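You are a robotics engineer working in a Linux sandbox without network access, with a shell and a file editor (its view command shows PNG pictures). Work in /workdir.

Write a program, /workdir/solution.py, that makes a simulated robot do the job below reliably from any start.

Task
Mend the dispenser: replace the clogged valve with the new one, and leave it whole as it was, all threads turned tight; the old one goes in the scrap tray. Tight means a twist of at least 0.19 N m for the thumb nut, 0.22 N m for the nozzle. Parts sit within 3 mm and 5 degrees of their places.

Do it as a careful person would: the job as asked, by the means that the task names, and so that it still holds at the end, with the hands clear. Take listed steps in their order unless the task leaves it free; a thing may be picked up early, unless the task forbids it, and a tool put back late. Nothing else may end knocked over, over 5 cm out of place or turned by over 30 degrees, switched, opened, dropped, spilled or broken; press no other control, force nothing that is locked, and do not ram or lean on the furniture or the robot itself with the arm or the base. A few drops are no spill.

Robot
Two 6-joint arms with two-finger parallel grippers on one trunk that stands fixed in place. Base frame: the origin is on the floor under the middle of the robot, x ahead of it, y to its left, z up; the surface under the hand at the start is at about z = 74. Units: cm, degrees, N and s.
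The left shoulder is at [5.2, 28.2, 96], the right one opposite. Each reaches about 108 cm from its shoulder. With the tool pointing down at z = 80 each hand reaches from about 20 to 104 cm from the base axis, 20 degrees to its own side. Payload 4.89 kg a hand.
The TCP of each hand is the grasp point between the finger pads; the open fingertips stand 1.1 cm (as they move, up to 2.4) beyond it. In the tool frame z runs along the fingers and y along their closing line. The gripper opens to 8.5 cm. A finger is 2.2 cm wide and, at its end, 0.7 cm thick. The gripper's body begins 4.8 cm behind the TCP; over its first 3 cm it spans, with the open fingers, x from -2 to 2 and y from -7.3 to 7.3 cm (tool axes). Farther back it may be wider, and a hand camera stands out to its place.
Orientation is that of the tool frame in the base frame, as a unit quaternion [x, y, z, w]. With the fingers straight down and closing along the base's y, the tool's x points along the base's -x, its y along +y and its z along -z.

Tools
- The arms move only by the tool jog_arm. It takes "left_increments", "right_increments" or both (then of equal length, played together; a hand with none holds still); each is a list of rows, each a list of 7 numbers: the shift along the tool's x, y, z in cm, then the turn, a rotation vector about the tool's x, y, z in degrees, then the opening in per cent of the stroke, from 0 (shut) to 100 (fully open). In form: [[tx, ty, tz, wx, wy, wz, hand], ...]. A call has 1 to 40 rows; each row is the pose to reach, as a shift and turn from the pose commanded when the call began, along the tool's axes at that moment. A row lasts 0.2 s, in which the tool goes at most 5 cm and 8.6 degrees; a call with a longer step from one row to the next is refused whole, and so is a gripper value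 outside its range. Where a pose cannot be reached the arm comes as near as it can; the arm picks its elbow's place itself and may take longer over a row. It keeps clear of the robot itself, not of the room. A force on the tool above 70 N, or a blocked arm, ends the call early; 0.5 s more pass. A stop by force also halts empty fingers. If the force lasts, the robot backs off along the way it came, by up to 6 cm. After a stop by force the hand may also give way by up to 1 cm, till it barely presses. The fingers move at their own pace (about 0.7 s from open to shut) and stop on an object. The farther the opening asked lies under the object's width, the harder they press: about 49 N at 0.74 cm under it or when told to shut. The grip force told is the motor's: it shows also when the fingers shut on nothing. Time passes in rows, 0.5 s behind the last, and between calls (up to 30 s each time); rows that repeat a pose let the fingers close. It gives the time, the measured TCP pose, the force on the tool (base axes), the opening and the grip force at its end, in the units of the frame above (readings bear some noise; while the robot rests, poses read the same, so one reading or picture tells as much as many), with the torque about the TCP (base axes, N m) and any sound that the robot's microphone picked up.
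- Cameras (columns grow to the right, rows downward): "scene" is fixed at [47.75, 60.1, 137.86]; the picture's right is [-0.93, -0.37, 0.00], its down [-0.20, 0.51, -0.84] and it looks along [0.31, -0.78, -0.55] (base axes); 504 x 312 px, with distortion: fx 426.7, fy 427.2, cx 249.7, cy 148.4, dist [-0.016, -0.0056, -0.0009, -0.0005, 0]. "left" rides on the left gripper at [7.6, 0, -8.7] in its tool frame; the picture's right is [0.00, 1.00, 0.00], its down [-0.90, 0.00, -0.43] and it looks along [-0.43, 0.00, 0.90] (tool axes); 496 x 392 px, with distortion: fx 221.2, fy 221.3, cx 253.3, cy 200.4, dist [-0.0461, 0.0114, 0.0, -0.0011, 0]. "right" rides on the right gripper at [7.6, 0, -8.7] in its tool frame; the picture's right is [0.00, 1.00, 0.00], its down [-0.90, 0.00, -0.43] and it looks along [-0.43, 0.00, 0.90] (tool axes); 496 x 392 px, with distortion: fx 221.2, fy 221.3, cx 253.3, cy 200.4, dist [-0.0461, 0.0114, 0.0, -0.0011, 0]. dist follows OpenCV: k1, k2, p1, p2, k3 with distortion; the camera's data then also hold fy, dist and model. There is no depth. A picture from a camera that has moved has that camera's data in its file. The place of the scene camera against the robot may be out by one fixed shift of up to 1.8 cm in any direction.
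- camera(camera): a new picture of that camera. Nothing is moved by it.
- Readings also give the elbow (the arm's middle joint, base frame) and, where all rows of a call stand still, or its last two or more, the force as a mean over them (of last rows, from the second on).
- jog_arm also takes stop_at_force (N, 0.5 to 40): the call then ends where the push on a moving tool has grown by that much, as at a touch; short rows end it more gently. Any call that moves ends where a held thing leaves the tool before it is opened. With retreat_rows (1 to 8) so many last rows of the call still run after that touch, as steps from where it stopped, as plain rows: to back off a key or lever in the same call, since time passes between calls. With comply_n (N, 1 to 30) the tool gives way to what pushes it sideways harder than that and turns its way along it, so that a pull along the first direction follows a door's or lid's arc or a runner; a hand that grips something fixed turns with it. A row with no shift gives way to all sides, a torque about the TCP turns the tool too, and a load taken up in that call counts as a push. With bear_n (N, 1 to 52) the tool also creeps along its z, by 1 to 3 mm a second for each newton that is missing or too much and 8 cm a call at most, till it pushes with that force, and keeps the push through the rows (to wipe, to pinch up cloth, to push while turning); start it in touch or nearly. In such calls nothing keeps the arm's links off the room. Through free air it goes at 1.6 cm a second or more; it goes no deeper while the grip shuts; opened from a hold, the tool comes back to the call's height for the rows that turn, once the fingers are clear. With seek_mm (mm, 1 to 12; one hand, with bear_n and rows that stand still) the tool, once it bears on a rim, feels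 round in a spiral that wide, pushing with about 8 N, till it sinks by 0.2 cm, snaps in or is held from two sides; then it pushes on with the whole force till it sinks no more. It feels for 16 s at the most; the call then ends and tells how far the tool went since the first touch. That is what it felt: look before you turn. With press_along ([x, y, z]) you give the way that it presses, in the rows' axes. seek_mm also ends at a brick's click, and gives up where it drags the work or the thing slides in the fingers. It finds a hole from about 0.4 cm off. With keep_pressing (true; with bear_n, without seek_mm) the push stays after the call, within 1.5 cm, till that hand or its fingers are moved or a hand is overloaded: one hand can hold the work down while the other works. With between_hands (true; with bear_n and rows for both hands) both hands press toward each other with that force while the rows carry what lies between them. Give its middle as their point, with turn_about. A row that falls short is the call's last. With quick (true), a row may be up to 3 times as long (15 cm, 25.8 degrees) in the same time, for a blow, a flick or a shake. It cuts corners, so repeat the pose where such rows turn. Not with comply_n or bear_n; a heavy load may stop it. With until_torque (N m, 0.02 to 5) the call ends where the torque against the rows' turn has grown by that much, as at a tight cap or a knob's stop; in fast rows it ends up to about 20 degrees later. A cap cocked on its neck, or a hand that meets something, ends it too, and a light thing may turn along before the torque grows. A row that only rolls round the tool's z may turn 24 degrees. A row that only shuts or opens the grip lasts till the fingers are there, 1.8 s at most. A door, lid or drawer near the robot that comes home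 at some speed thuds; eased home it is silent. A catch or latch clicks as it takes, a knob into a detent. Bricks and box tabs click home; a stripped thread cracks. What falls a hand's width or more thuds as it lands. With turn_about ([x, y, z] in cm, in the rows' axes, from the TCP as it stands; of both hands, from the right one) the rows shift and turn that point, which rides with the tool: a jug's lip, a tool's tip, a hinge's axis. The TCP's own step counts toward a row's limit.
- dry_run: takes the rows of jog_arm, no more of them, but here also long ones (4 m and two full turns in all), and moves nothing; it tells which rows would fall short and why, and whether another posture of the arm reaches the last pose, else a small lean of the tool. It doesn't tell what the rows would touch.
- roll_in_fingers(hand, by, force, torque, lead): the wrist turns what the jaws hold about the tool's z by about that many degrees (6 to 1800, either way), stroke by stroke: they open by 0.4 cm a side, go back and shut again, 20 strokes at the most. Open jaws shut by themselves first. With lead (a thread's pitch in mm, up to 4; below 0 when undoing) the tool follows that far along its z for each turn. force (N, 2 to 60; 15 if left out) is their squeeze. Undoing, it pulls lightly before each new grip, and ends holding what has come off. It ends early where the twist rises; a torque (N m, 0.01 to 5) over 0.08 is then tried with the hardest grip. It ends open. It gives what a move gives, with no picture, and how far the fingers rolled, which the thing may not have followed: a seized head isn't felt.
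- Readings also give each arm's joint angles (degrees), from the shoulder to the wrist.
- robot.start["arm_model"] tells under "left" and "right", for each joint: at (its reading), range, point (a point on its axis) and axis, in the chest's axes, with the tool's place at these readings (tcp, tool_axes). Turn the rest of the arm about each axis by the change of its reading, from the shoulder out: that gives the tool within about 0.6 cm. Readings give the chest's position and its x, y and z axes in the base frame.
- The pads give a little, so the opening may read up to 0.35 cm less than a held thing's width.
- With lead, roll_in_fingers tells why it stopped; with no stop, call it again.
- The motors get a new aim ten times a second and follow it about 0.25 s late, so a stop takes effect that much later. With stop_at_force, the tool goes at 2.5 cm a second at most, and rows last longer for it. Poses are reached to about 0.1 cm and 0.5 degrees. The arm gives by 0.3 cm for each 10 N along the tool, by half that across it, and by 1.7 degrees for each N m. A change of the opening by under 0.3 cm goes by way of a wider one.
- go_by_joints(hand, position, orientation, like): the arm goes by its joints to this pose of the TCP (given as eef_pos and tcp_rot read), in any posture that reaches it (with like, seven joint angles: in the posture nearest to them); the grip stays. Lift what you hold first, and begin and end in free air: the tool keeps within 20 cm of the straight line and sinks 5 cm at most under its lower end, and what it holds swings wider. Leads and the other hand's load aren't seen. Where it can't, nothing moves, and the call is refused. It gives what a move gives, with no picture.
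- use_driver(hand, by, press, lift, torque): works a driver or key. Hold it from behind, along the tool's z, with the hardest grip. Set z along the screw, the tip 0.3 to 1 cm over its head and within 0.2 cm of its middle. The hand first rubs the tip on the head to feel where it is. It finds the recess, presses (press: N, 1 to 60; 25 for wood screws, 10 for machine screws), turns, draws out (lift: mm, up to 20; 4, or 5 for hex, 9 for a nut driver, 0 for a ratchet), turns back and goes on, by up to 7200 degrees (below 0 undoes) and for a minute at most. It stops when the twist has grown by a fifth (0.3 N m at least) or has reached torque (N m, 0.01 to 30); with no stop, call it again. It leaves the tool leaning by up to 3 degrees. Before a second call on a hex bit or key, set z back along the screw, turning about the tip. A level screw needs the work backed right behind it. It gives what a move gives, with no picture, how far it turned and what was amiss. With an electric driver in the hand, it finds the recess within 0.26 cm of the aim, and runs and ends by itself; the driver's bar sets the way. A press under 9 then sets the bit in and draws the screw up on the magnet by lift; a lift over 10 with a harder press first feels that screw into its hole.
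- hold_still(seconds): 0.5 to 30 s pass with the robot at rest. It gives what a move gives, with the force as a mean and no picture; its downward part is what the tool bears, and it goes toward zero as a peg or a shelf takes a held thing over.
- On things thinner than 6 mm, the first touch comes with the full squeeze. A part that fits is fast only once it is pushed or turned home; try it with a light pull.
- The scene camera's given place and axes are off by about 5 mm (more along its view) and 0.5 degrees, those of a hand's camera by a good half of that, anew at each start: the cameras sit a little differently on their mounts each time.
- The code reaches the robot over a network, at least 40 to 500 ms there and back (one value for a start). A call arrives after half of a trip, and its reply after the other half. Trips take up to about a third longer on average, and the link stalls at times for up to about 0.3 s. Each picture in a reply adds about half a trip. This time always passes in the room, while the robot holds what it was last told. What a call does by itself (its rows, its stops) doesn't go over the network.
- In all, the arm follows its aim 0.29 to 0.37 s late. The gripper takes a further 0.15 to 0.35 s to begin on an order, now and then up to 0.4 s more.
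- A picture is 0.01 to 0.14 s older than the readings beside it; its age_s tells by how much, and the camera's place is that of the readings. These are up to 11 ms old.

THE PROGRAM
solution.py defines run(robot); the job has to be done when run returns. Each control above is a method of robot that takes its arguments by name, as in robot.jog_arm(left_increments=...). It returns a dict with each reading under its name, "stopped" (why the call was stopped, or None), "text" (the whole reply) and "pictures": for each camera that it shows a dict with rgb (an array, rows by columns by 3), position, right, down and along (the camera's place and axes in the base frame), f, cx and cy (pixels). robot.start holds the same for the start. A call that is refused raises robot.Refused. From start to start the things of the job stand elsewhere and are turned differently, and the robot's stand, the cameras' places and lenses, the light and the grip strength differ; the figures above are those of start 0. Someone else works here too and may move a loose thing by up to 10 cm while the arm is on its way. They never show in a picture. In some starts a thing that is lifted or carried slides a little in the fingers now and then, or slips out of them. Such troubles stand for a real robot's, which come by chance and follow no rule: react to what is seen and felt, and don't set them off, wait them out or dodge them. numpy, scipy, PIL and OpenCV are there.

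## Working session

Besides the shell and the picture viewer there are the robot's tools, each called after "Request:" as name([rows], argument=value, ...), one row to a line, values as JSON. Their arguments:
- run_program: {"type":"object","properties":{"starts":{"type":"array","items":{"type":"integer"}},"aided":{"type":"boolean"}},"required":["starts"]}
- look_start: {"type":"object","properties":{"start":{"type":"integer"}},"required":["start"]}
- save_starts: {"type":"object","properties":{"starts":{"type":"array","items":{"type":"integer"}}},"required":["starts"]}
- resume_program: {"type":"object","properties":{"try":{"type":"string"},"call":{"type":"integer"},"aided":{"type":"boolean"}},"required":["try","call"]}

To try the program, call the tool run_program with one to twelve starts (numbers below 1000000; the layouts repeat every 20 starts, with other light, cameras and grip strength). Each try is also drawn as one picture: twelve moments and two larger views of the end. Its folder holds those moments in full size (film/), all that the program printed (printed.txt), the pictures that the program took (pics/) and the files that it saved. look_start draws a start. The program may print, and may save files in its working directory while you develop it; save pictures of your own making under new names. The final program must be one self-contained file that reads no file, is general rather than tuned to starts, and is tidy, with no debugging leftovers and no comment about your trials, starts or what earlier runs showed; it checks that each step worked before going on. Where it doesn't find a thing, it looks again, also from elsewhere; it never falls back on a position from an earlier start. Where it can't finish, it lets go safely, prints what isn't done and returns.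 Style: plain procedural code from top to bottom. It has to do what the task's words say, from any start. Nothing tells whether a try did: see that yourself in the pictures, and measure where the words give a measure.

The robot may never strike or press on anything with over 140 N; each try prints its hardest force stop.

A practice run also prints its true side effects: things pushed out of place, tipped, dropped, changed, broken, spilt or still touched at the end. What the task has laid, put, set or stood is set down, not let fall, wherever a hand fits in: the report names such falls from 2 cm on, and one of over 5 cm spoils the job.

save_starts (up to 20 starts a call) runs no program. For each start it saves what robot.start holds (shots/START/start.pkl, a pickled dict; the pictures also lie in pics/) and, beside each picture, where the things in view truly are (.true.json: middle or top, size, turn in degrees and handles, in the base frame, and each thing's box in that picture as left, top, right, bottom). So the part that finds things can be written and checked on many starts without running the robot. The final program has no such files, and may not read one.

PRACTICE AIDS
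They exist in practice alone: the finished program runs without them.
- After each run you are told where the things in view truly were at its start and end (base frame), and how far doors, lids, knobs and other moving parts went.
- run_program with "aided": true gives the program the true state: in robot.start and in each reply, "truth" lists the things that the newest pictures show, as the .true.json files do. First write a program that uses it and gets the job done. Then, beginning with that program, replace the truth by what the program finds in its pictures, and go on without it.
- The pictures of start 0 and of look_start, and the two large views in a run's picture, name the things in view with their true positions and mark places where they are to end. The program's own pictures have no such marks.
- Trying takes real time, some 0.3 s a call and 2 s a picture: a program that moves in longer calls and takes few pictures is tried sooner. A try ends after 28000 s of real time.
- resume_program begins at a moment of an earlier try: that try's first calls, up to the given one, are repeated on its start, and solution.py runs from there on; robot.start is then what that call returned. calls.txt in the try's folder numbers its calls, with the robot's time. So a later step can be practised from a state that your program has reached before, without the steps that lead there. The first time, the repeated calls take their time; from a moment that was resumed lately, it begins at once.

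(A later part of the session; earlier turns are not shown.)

View /workdir/pics/m_scene_0.png

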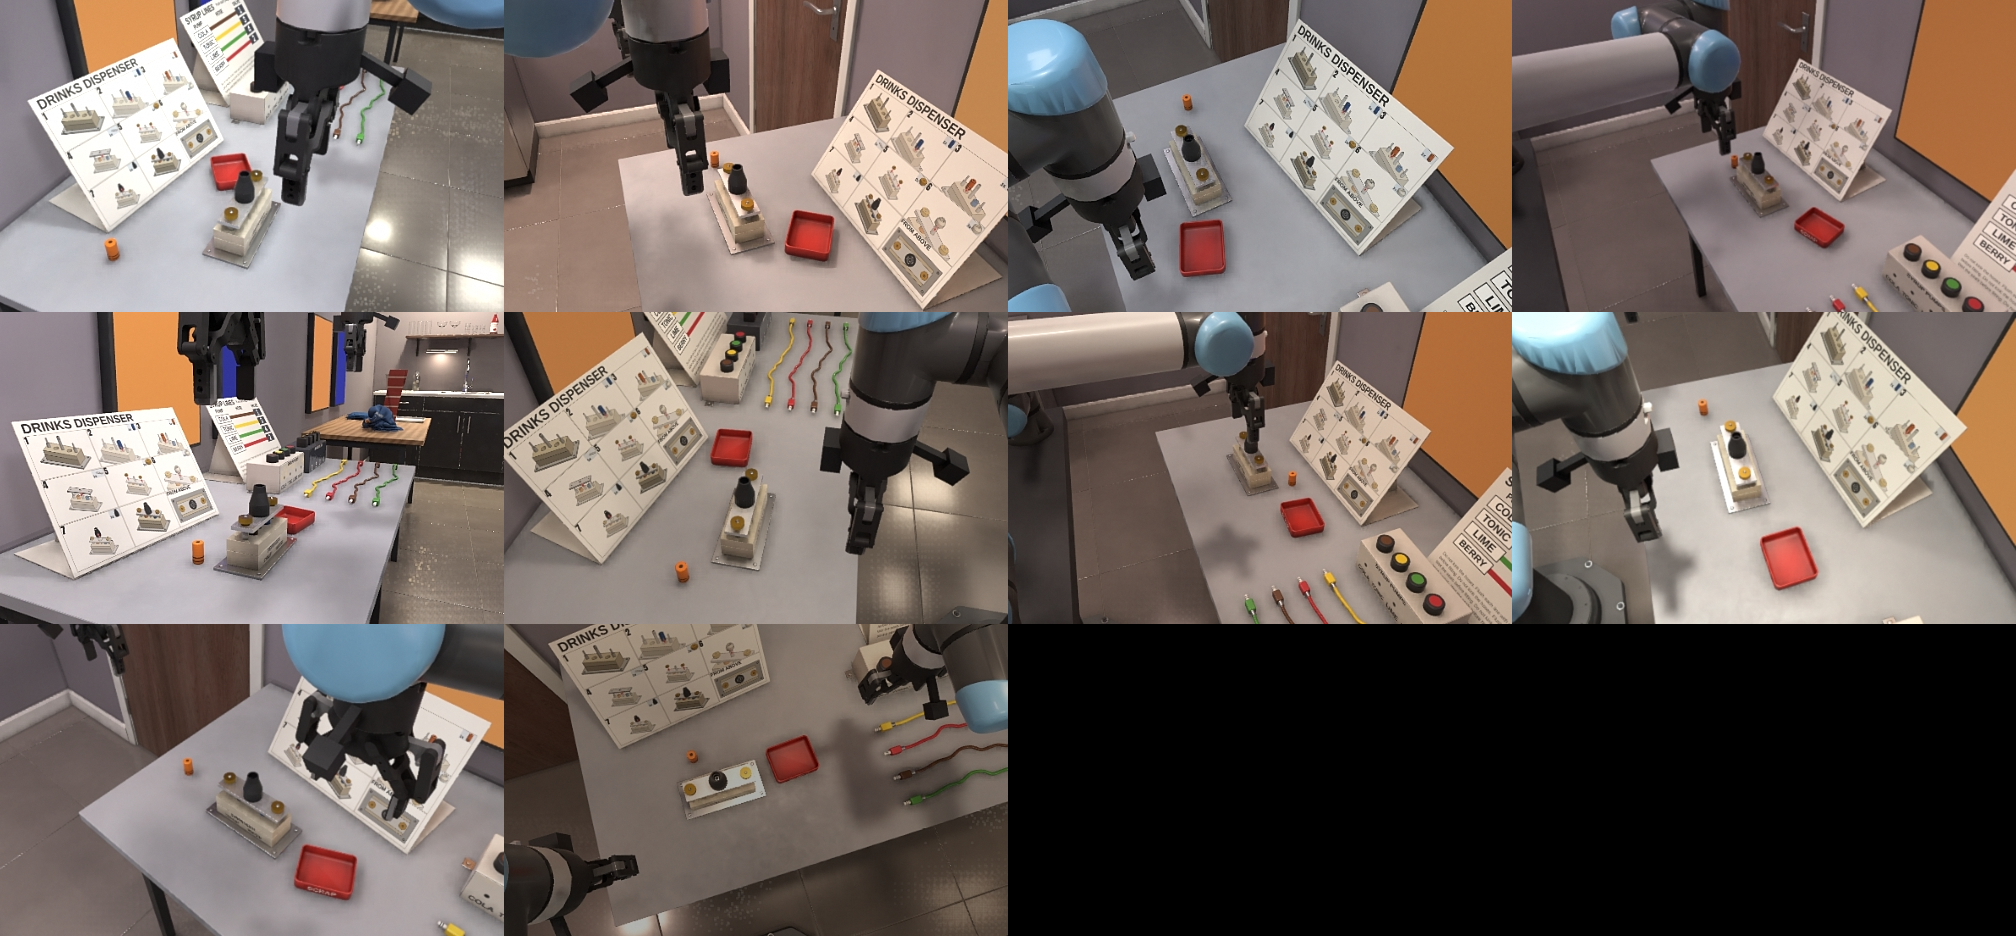

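View /workdir/pics/m_scene_1.png

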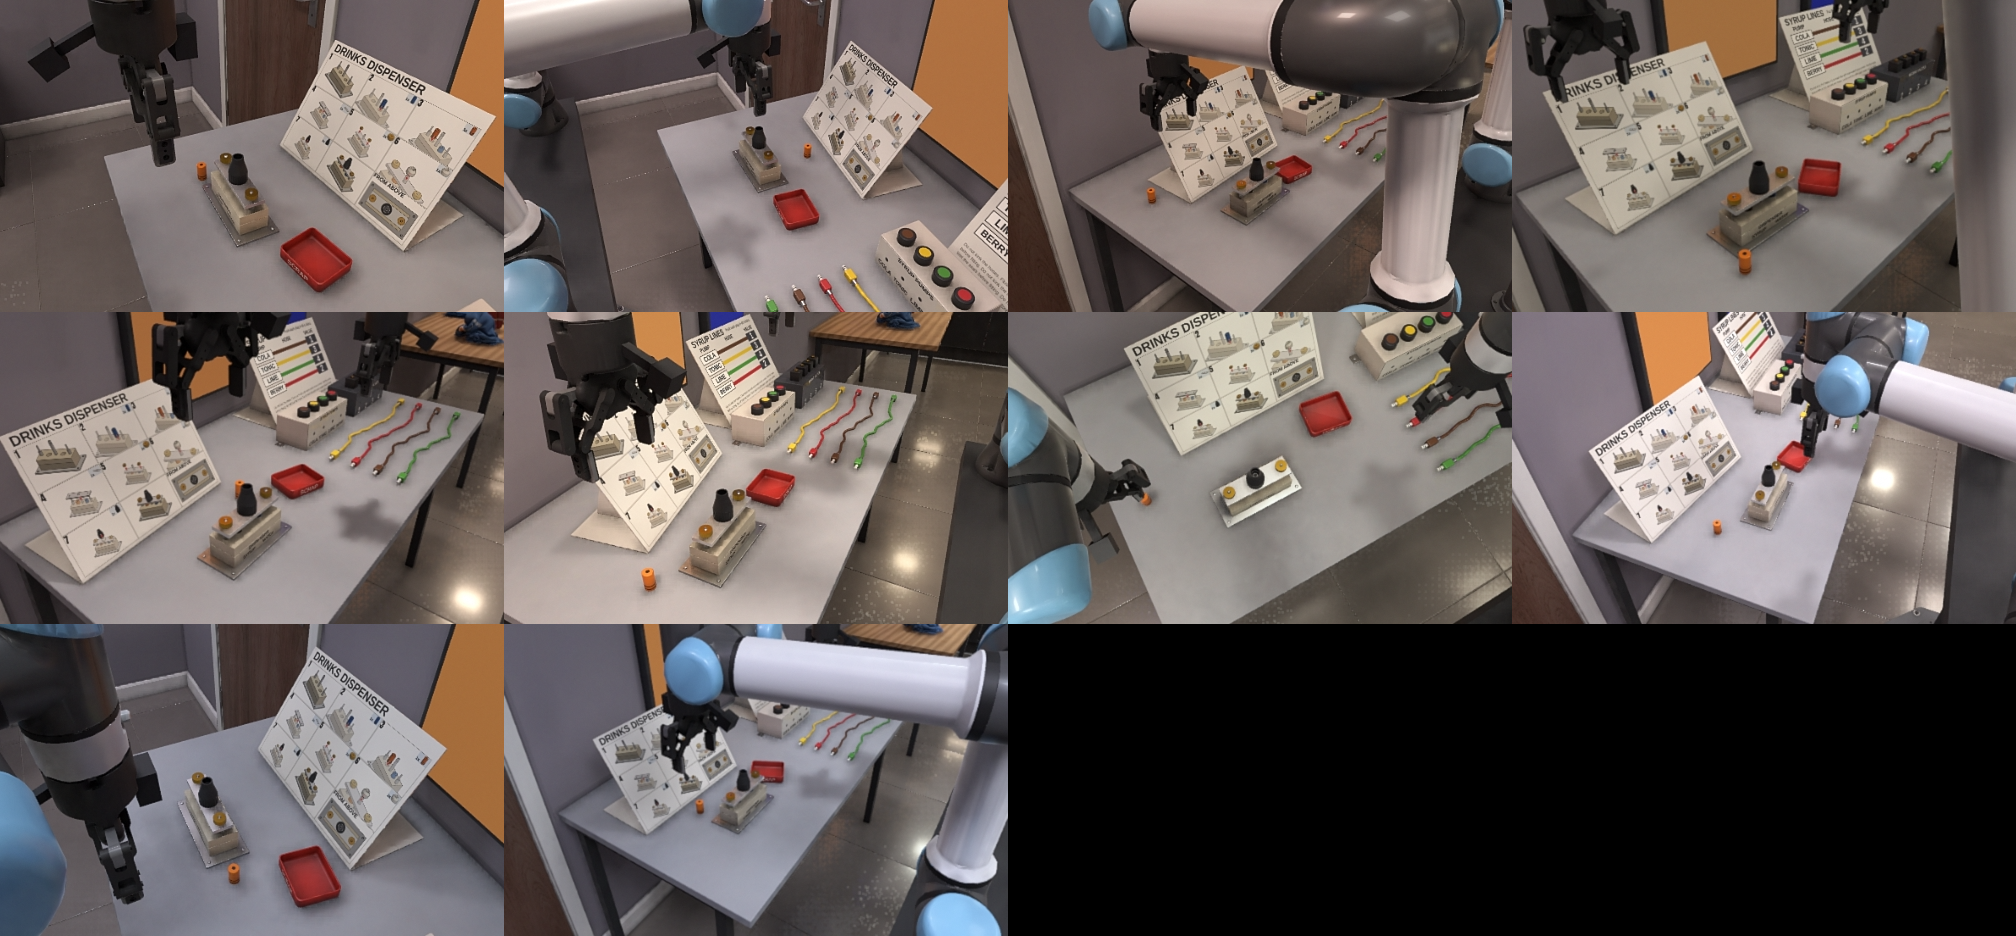

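View /workdir/pics/m_left_0.png

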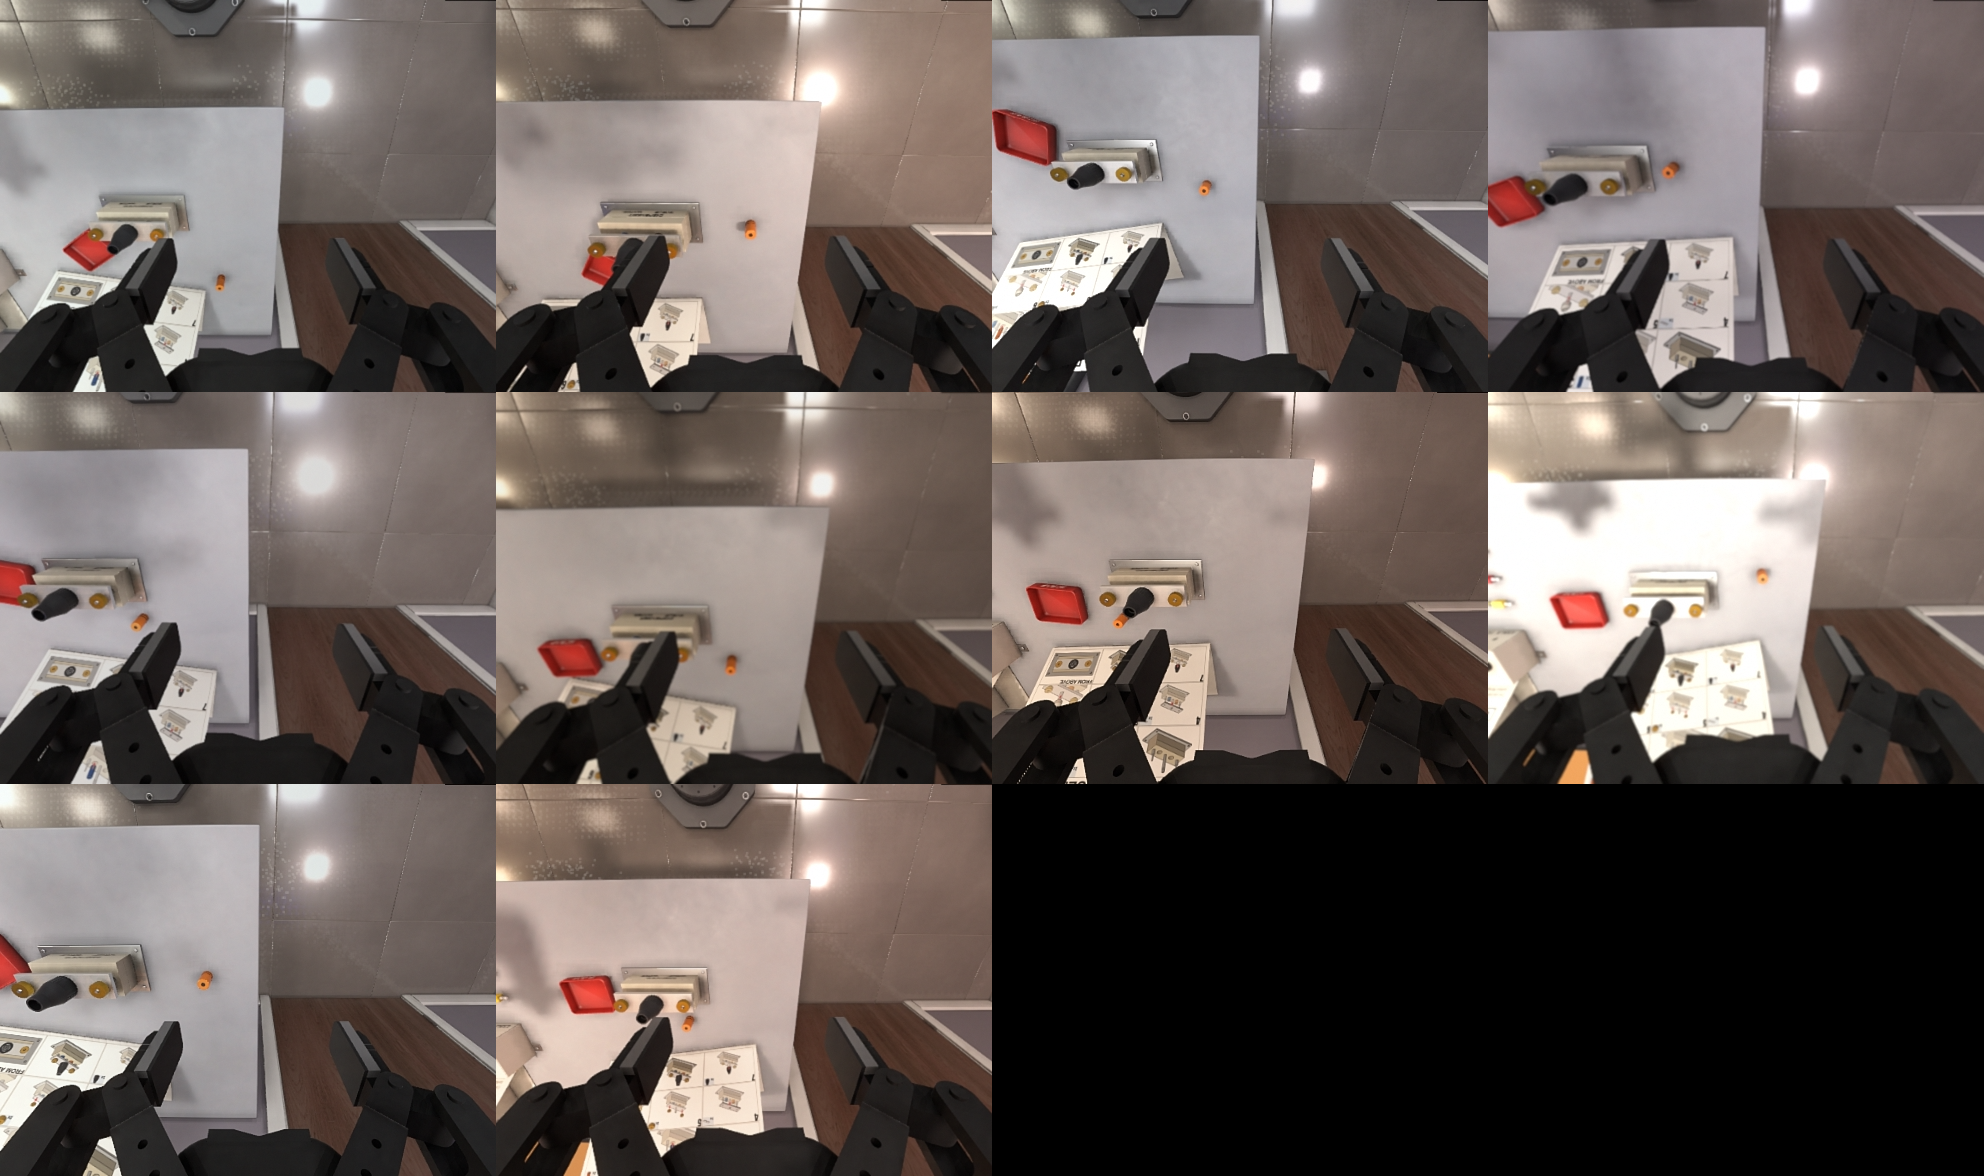

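View /workdir/pics/m_right_1.png

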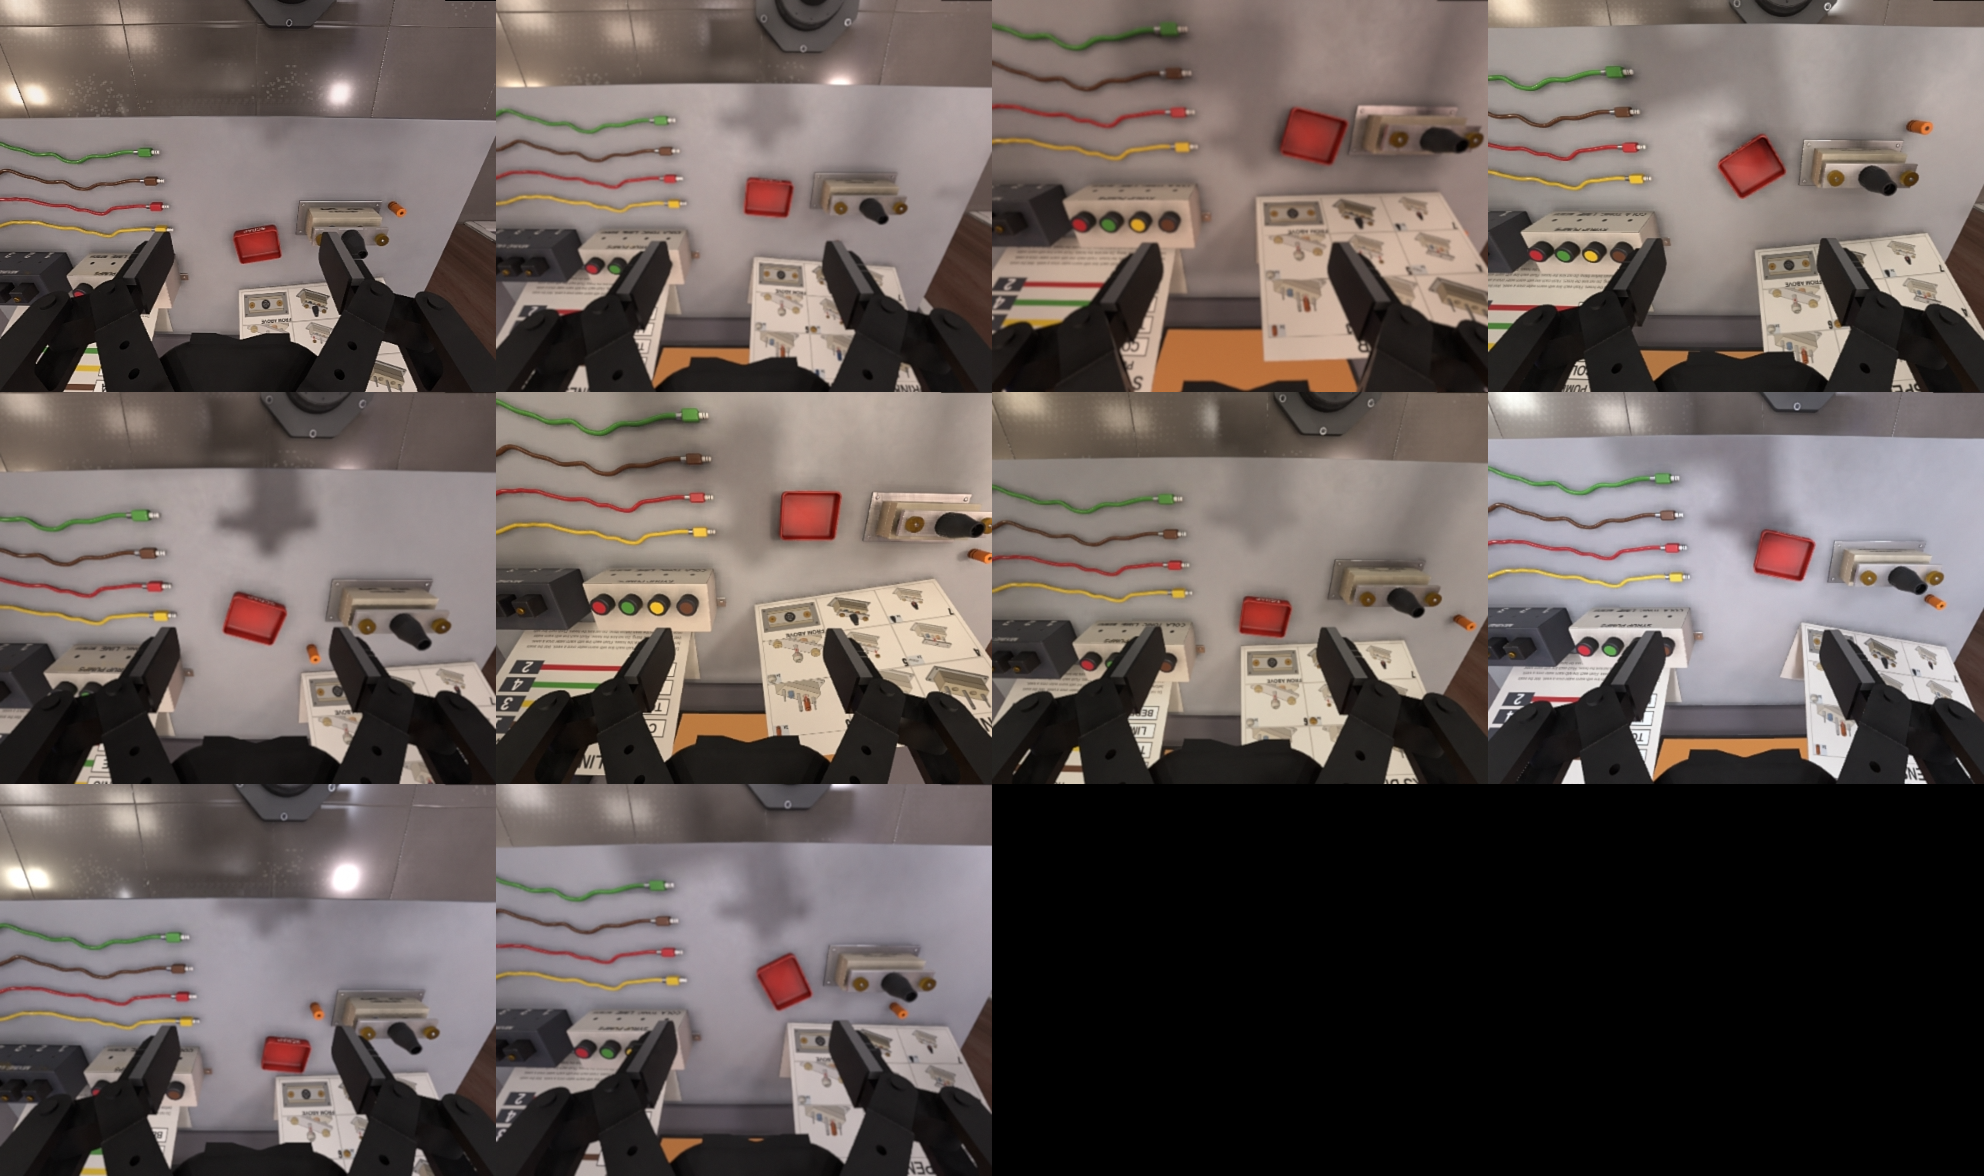

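```bash
cd /workdir; mkdir -p dev; cat > dev/base.py <<'EOF'
import numpy as np, cv2, pickle
from scipy.spatial.transform import Rotation as Rot
DOWN = np.array([[-1.,0,0],[0,1,0],[0,0,-1]])
S = {}
def Rz(a): return Rot.from_euler('z',a,degrees=True).as_matrix()
def Ry(a): return Rot.from_euler('y',a,degrees=True).as_matrix()
def Rx(a): return Rot.from_euler('x',a,degrees=True).as_matrix()
def pose(h):
    r=S['r']; return np.array(r[h+'_eef_pos'],float), Rot.from_quat(r[h+'_tcp_rot']).as_matrix()
def show(r,h,tag=''):
    p=r[h+'_eef_pos']; R=Rot.from_quat(r[h+'_tcp_rot']).as_matrix()
    e=Rot.from_matrix(R@DOWN.T).as_euler('zyx',degrees=True).round(1)
    extra=[l for l in r['text'].split('\n') if not l.startswith(('left_','right_','t:','chest'))]
    print(tag,'t',r['t'],p,e,'F',r[h+'_wrist_force'],'T',r[h+'_ft_torque'],'gap',r[h+'_finger_gap'],r[h+'_finger_force'],'j7',r[h+'_joint angles'][-1],'stop',r['stopped'],extra)
def jog(h,rows,tag='',**kw):
    r=S['robot'].jog_arm(**{h+'_increments':[[float(v) for v in x] for x in rows]},**kw); S['r']=r; show(r,h,tag); return r
def go(h,pos,R=None,grip=None,step=4.0,tag='',hold=0,**kw):
    p0,R0=pose(h)
    if R is None: R=R0
    if grip is None: grip=S['grip'+h]
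    S['grip'+h]=grip
    d=R0.T@(np.array(pos,float)-p0); w=Rot.from_matrix(R0.T@R).as_rotvec(degrees=True)
    n=int(max(1,np.ceil(np.linalg.norm(d)/step),np.ceil(np.linalg.norm(w)/8)))
    n=min(n,40-hold)
    rows=[[*(d*(i+1)/n),*(w*(i+1)/n),grip] for i in range(n)]
    rows+= [rows[-1]]*hold
    return jog(h,rows,tag,**kw)
def snap(h,name):
    r=S['robot'].camera(camera=h)
    p=r['pictures'][h]
    pickle.dump(dict(pic=p,truth=r.get('truth'),r={k:v for k,v in S['r'].items() if k!='pictures'}),open(name+'.pkl','wb'))
    cv2.imwrite(name+'.png',p['rgb'][...,::-1]); return r
def init(robot):
    S['robot']=robot; S['r']=robot.start; S['gripleft']=S['gripright']=100
def truth(r,name):
    return [t for t in r['truth'] if t['name']==name]
EOF
cat > dev/e1.py <<'EOF'
def run(robot):
    init(robot)
    print(robot.start['truth'])
    h='left'
    D=np.array([58,5,82.])
    r=go(h,[55,5,100],DOWN); print(r.keys(), r['text'], r['pictures'].keys())
    r=snap(h,'a0'); print(r.keys(), r['text'], r['truth'])
    go(h,[58,5,93],DOWN); snap(h,'a1')
    go(h,[54,5,92],DOWN); snap(h,'a1b')
    go(h,[54,5,110],DOWN)
    # leaflet
    R=Ry(-35)@DOWN
    go(h,[70,-5,107],R); snap(h,'l0')
    go(h,[75,5,103],R); snap(h,'l1')
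    go(h,[77,-5,103],R); snap(h,'l2')
    go(h,[78,-15,103],R); snap(h,'l3')
    go(h,[73,-15,96],R); snap(h,'l4')
    go(h,[72,-5,96],R); snap(h,'l5')
    go(h,[70,5,98],R); snap(h,'l6')
    go(h,[50,5,105],R)
    R=Ry(-45)@DOWN
    go(h,[50,5,88],R); snap(h,'s0')
EOF
cat dev/base.py dev/e1.py > solution.py
```

```text
(no output)
```

Request:
run_program(starts=[15], aided=true)

```text
start 15: the program ran to its end; ended at 29 s after 24 calls; force stops 0; side effects: none; picture: runs/002_start15/film.png
truly, at the start (base frame, cm): new valve middle [65.1, 20.6, 76.1], turned -40.0 degrees; clamp plate middle [58.0, 5.0, 82.0], turned -90.0 degrees; thumb nut middle [58.0, 11.4, 83.1], turned -90.0 degrees; thumb nut middle [58.0, -1.4, 83.1], turned -90.0 degrees; nozzle middle [58.0, 5.0, 85.3], turned -90.0 degrees; scrap top [57.8, -17.3, 74.4], turned -90.0 degrees; yellow plug middle [61.0, -38.1, 74.9], turned 0.0 degrees; red plug middle [54.5, -38.1, 74.9], turned 0.0 degrees; scrap tray middle [57.8, -17.3, 75.4], turned -90.0 degrees; brown plug middle [48.0, -38.1, 74.9], turned 0.0 degrees; green plug middle [41.5, -38.1, 74.9], turned 0.0 degrees; leaflet middle [84.0, -5.4, 87.3], turned -81.0 degrees
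truly, at the end (base frame, cm): water valve middle [58.0, 1.8, 79.5], turned -90.0 degrees; new valve middle [65.1, 20.6, 76.1], turned -40.0 degrees; clamp plate middle [58.0, 5.0, 82.0], turned -90.0 degrees; thumb nut middle [58.0, 11.4, 83.1], turned -90.0 degrees; thumb nut middle [58.0, -1.4, 83.1], turned -90.0 degrees; nozzle middle [58.0, 5.0, 85.3], turned -90.0 degrees; clogged valve middle [58.0, 8.2, 79.5], turned -90.0 degrees; scrap top [57.8, -17.3, 74.4], turned -90.0 degrees; scrap tray middle [57.8, -17.3, 75.4], turned -90.0 degrees; leaflet middle [84.0, -5.4, 87.3], turned -81.0 degrees; yellow plug middle [61.0, -38.1, 74.9], turned 0.0 degrees; red plug middle [54.5, -38.1, 74.9], turned 0.0 degrees; brown plug middle [48.0, -38.1, 74.9], turned 0.0 degrees; green plug middle [41.5, -38.1, 74.9], turned 0.0 degrees
e': [48.0, -38.1, 74.9], 'size': [1.8, 1.8, 4.4], 'yaw': 0.0, 'tilt': 90, 'foot_top_z': [74.0, 75.8]}, {'name': 'green plug', 'centre': [41.5, -38.1, 74.9], 'size': [1.8, 1.8, 4.4], 'yaw': 0.0, 'tilt': 90, 'foot_top_z': [74.0, 75.8]}]
 t 4.4 [57.97, 4.9, 93.09] [ 0.   0.1 -0. ] F [-0.2, -0.6, -0.1] T [0.02, -0.01, 0.03] gap 8.53 0.1 j7 23.4 stop None ["left joints allow a turn about the tool's z of: [190.0, -150.0]"]
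 t 6.2 [54.08, 5.04, 91.91] [ 0.  -0.1 -0. ] F [-0.2, 0.0, -0.6] T [-0.01, 0.02, 0.0] gap 8.53 0.0 j7 24.8 stop None ["left joints allow a turn about the tool's z of: [200.0, -150.0]"]
 t 8.7 [53.72, 5.15, 110.05] [-0.  -0.3 -0.1] F [0.7, 0.5, 0.3] T [-0.01, 0.03, 0.02] gap 8.53 0.1 j7 24.8 stop None ["left joints allow a turn about the tool's z of: [200.0, -150.0]"]
 t 10.7 [70.14, -4.97, 106.92] [  0.2 -34.6  -0.1] F [-0.4, 0.3, 0.6] T [0.02, 0.0, 0.04] gap 8.53 0.0 j7 27.2 stop None ["left joints allow a turn about the tool's z of: [200.0, -140.0]"]
 t 12.8 [75.23, 4.89, 102.8] [ -0.  -35.2  -0.1] F [0.5, 0.1, -1.1] T [-0.02, -0.03, -0.01] gap 8.53 0.1 j7 18.5 stop None ["left joints allow a turn about the tool's z of: [190.0, -150.0]"]
 t 14.9 [76.7, -5.05, 103.1] [  0.  -35.2   0.1] F [-0.7, 0.6, 0.3] T [0.0, 0.0, 0.0] gap 8.53 0.1 j7 24.6 stop None ["left joints allow a turn about the tool's z of: [200.0, -150.0]"]
 t 17.0 [77.97, -14.91, 103.06] [ -0.4 -34.9   0. ] F [-0.3, -0.9, 0.0] T [0.03, -0.02, 0.04] gap 8.53 0.0 j7 29.5 stop None ["left joints allow a turn about the tool's z of: [200.0, -140.0]"]
 t 19.1 [72.99, -15.07, 95.94] [  0.3 -35.2   0.2] F [-1.6, 0.0, -0.2] T [-0.02, -0.04, 0.0] gap 8.53 0.1 j7 32.0 stop None ["left joints allow a turn about the tool's z of: [200.0, -140.0]"]
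 t 21.2 [72.08, -4.81, 96.01] [  0.  -34.8  -0.2] F [0.5, 0.3, -0.5] T [0.02, 0.02, 0.01] gap 8.53 0.0 j7 26.3 stop None ["left joints allow a turn about the tool's z of: [200.0, -150.0]"]
 t 23.4 [70.04, 4.84, 98.08] [ -0.  -34.9  -0.1] F [-0.6, -0.3, -0.3] T [-0.02, 0.02, -0.03] gap 8.53 0.0 j7 20.1 stop None ["left joints allow a turn about the tool's z of: [190.0, -150.0]"]
 t 26.1 [50.12, 5.03, 105.03] [ -0.3 -35.2  -0.1] F [0.6, -0.4, -0.1] T [-0.02, 0.01, 0.02] gap 8.53 0.0 j7 29.0 stop None ["left joints allow a turn about the tool's z of: [200.0, -140.0]"]
 t 28.1 [49.78, 4.84, 87.85] [ -0.  -44.7   0.2] F [0.1, 0.5, -0.4] T [0.01, 0.0, 0.03] gap 8.53 0.0 j7 28.2 stop None ["left joints allow a turn about the tool's z of: [200.0, -140.0]"]
```

```bash
cd /workdir; ls runs/002_start15 runs/002_start15/*/; head -c 3500 runs/002_start15/printed.txt | tail -c 2300; cat runs/002_start15/calls.txt | head -5; cat > dev/mont.py <<'EOF'
import sys,cv2,numpy as np
out=sys.argv[1]; cols=int(sys.argv[2]); sc=float(sys.argv[3]); rot=sys.argv[4]=='1'
ims=[cv2.imread(f) for f in sys.argv[5:]]
ims=[cv2.resize(i[::-1,::-1] if rot else i,None,fx=sc,fy=sc,interpolation=cv2.INTER_CUBIC) for i in ims]
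H=max(i.shape[0] for i in ims); W=max(i.shape[1] for i in ims)
ims=[cv2.copyMakeBorder(i,0,H-i.shape[0],0,W-i.shape[1],0) for i in ims]
for i,f in zip(ims,sys.argv[5:]): cv2.putText(i,f.split('/')[-1][:-4],(5,18),0,0.6,(0,255,255),2)
while len(ims)%cols: ims.append(ims[0]*0)
cv2.imwrite(out,np.vstack([np.hstack(ims[i:i+cols]) for i in range(0,len(ims),cols)]))
EOF
cd runs/002_start15; python3 ../../dev/mont.py ../../pics/v1.png 3 1.3 1 l1.png l2.png l3.png l6.png l5.png l4.png;  python3 ../../dev/mont.py ../../pics/v2.png 2 1.7 1 a0.png a1.png a1b.png s0.png
```

```text
runs/002_start15:
a0.pkl
a0.png
a1.pkl
a1.png
a1b.pkl
a1b.png
calls.txt
film
film.png
l0.pkl
l0.png
l1.pkl
l1.png
l2.pkl
l2.png
l3.pkl
l3.png
l4.pkl
l4.png
l5.pkl
l5.png
l6.pkl
l6.png
pics
printed.txt
s0.pkl
s0.png
solution.py

runs/002_start15/film/:
00_0s.png
01_0s.png
02_6s.png
03_6s.png
04_13s.png
05_13s.png
06_19s.png
07_19s.png
08_26s.png
09_26s.png
10_29s.png
11_29s.png

runs/002_start15/pics/:
000_left.json
000_left.png
000_right.json
000_right.png
000_scene.json
000_scene.png
002_left.json
002_left.png
004_left.json
004_left.png
007_left.json
007_left.png
010_left.json
010_left.png
013_left.json
013_left.png
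015_left.json
015_left.png
017_left.json
017_left.png
020_left.json
020_left.png
022_left.json
022_left.png
024_left.json
024_left.png
028_left.json
028_left.png
 1.8, 4.4], 'yaw': 0.0, 'tilt': 90, 'foot_top_z': [74.0, 75.8]}, {'name': 'green plug', 'centre': [41.5, -38.1, 74.9], 'size': [1.8, 1.8, 4.4], 'yaw': 0.0, 'tilt': 90, 'foot_top_z': [74.0, 75.8]}, {'name': 'leaflet', 'centre': [84.0, -5.4, 87.3], 'size': [42.0, 19.3, 26.5], 'yaw': -81.0, 'tilt': 0, 'foot_top_z': [74.0, 100.5]}]
 t 2.5 [55.04, 5.0, 99.95] [-0.   0.1  0.2] F [-0.5, 1.3, -0.7] T [0.01, 0.0, 0.0] gap 8.53 0.0 j7 24.5 stop None ["left joints allow a turn about the tool's z of: [200.0, -150.0]"]
dict_keys(['stopped', 'text', 't', 'left_eef_pos', 'left_tcp_rot', 'left_wrist_force', 'left_ft_torque', 'left_finger_gap', 'left_finger_force', 'left_joint angles', 'left_elbow', 'right_eef_pos', 'right_tcp_rot', 'right_wrist_force', 'right_ft_torque', 'right_finger_gap', 'right_finger_force', 'right_joint angles', 'right_elbow', "left joints allow a turn about the tool's z of", 'chest position', 'chest axes', 'truth', 'pictures']) t: 2.5
left_eef_pos: [55.04, 5.0, 99.95]
left_tcp_rot: [0.0, 1.0, 0.002, -0.001]
left_wrist_force: [-0.5, 1.3, -0.7]
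left_ft_torque: [0.01, 0.0, 0.0]
left_finger_gap: 8.53
left_finger_force: 0.0
left_joint angles: [24.5, 17.5, 0.0, 90.8, 108.2, 90.1, 24.5]
left_elbow: [17.26, 36.18, 136.42]
right_eef_pos: [60.75, -28.86, 111.73]
right_tcp_rot: [0.0, 1.0, 0.0, 0.0]
right_wrist_force: [-0.1, 0.0, 0.6]
right_ft_torque: [0.05, -0.01, 0.04]
right_finger_gap: 8.5
right_finger_force: 0.0
right_joint angles: [-0.2, 7.5, 0.0, 85.7, 93.2, 90.0, -0.3]
right_elbow: [11.53, -41.27, 138.08]
left joints allow a turn about the tool's z of: [200.0, -150.0]
chest position: [-0.01, 0.01, 96.01]
chest axes: [[1.0, -0.0001, 0.0], [0.0001, 1.0, 0.0], [0.0, 0.0, 1.0]] dict_keys([])
dict_keys(['stopped', 'text', 'taken', 'truth', 'pictures']) taken [{'name': 'new valve', 'centre': [65.1, 20.6, 76.1], 'size': [2.2, 2.2, 4.2], 'yaw': -40.0, 'tilt': 0, 'foot_top_z': [74.0, 78.2]}, {'name': 'clamp plate', 'centre': [58.0, 5.0, 82.0], 'size': [16.0, 4.4, 0.8], 'yaw': -90.0, 'tilt': 0, 'foot_top_z': [81.6, 82.4]}, {'name': 'thumb nut', 'centre': [58.0, 11.4, 83.1], 'size': [2.6, 2.6, 1.5], 'yaw': -90.0, 'tilt': 0, 'foot_top_z': [82.4, 83.9]}, {'name': 'thumb nut', 'centre': [58.0, -1.4, 83.1], 'size': [2.6, 2.6, 1.5], 'yaw': -90.0, 'tilt': 0, 'foot_top_z': [81 2.5 s jog_arm
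2 2.8 s camera
3 4.4 s jog_arm
4 4.7 s camera
5 6.2 s jog_arm
```

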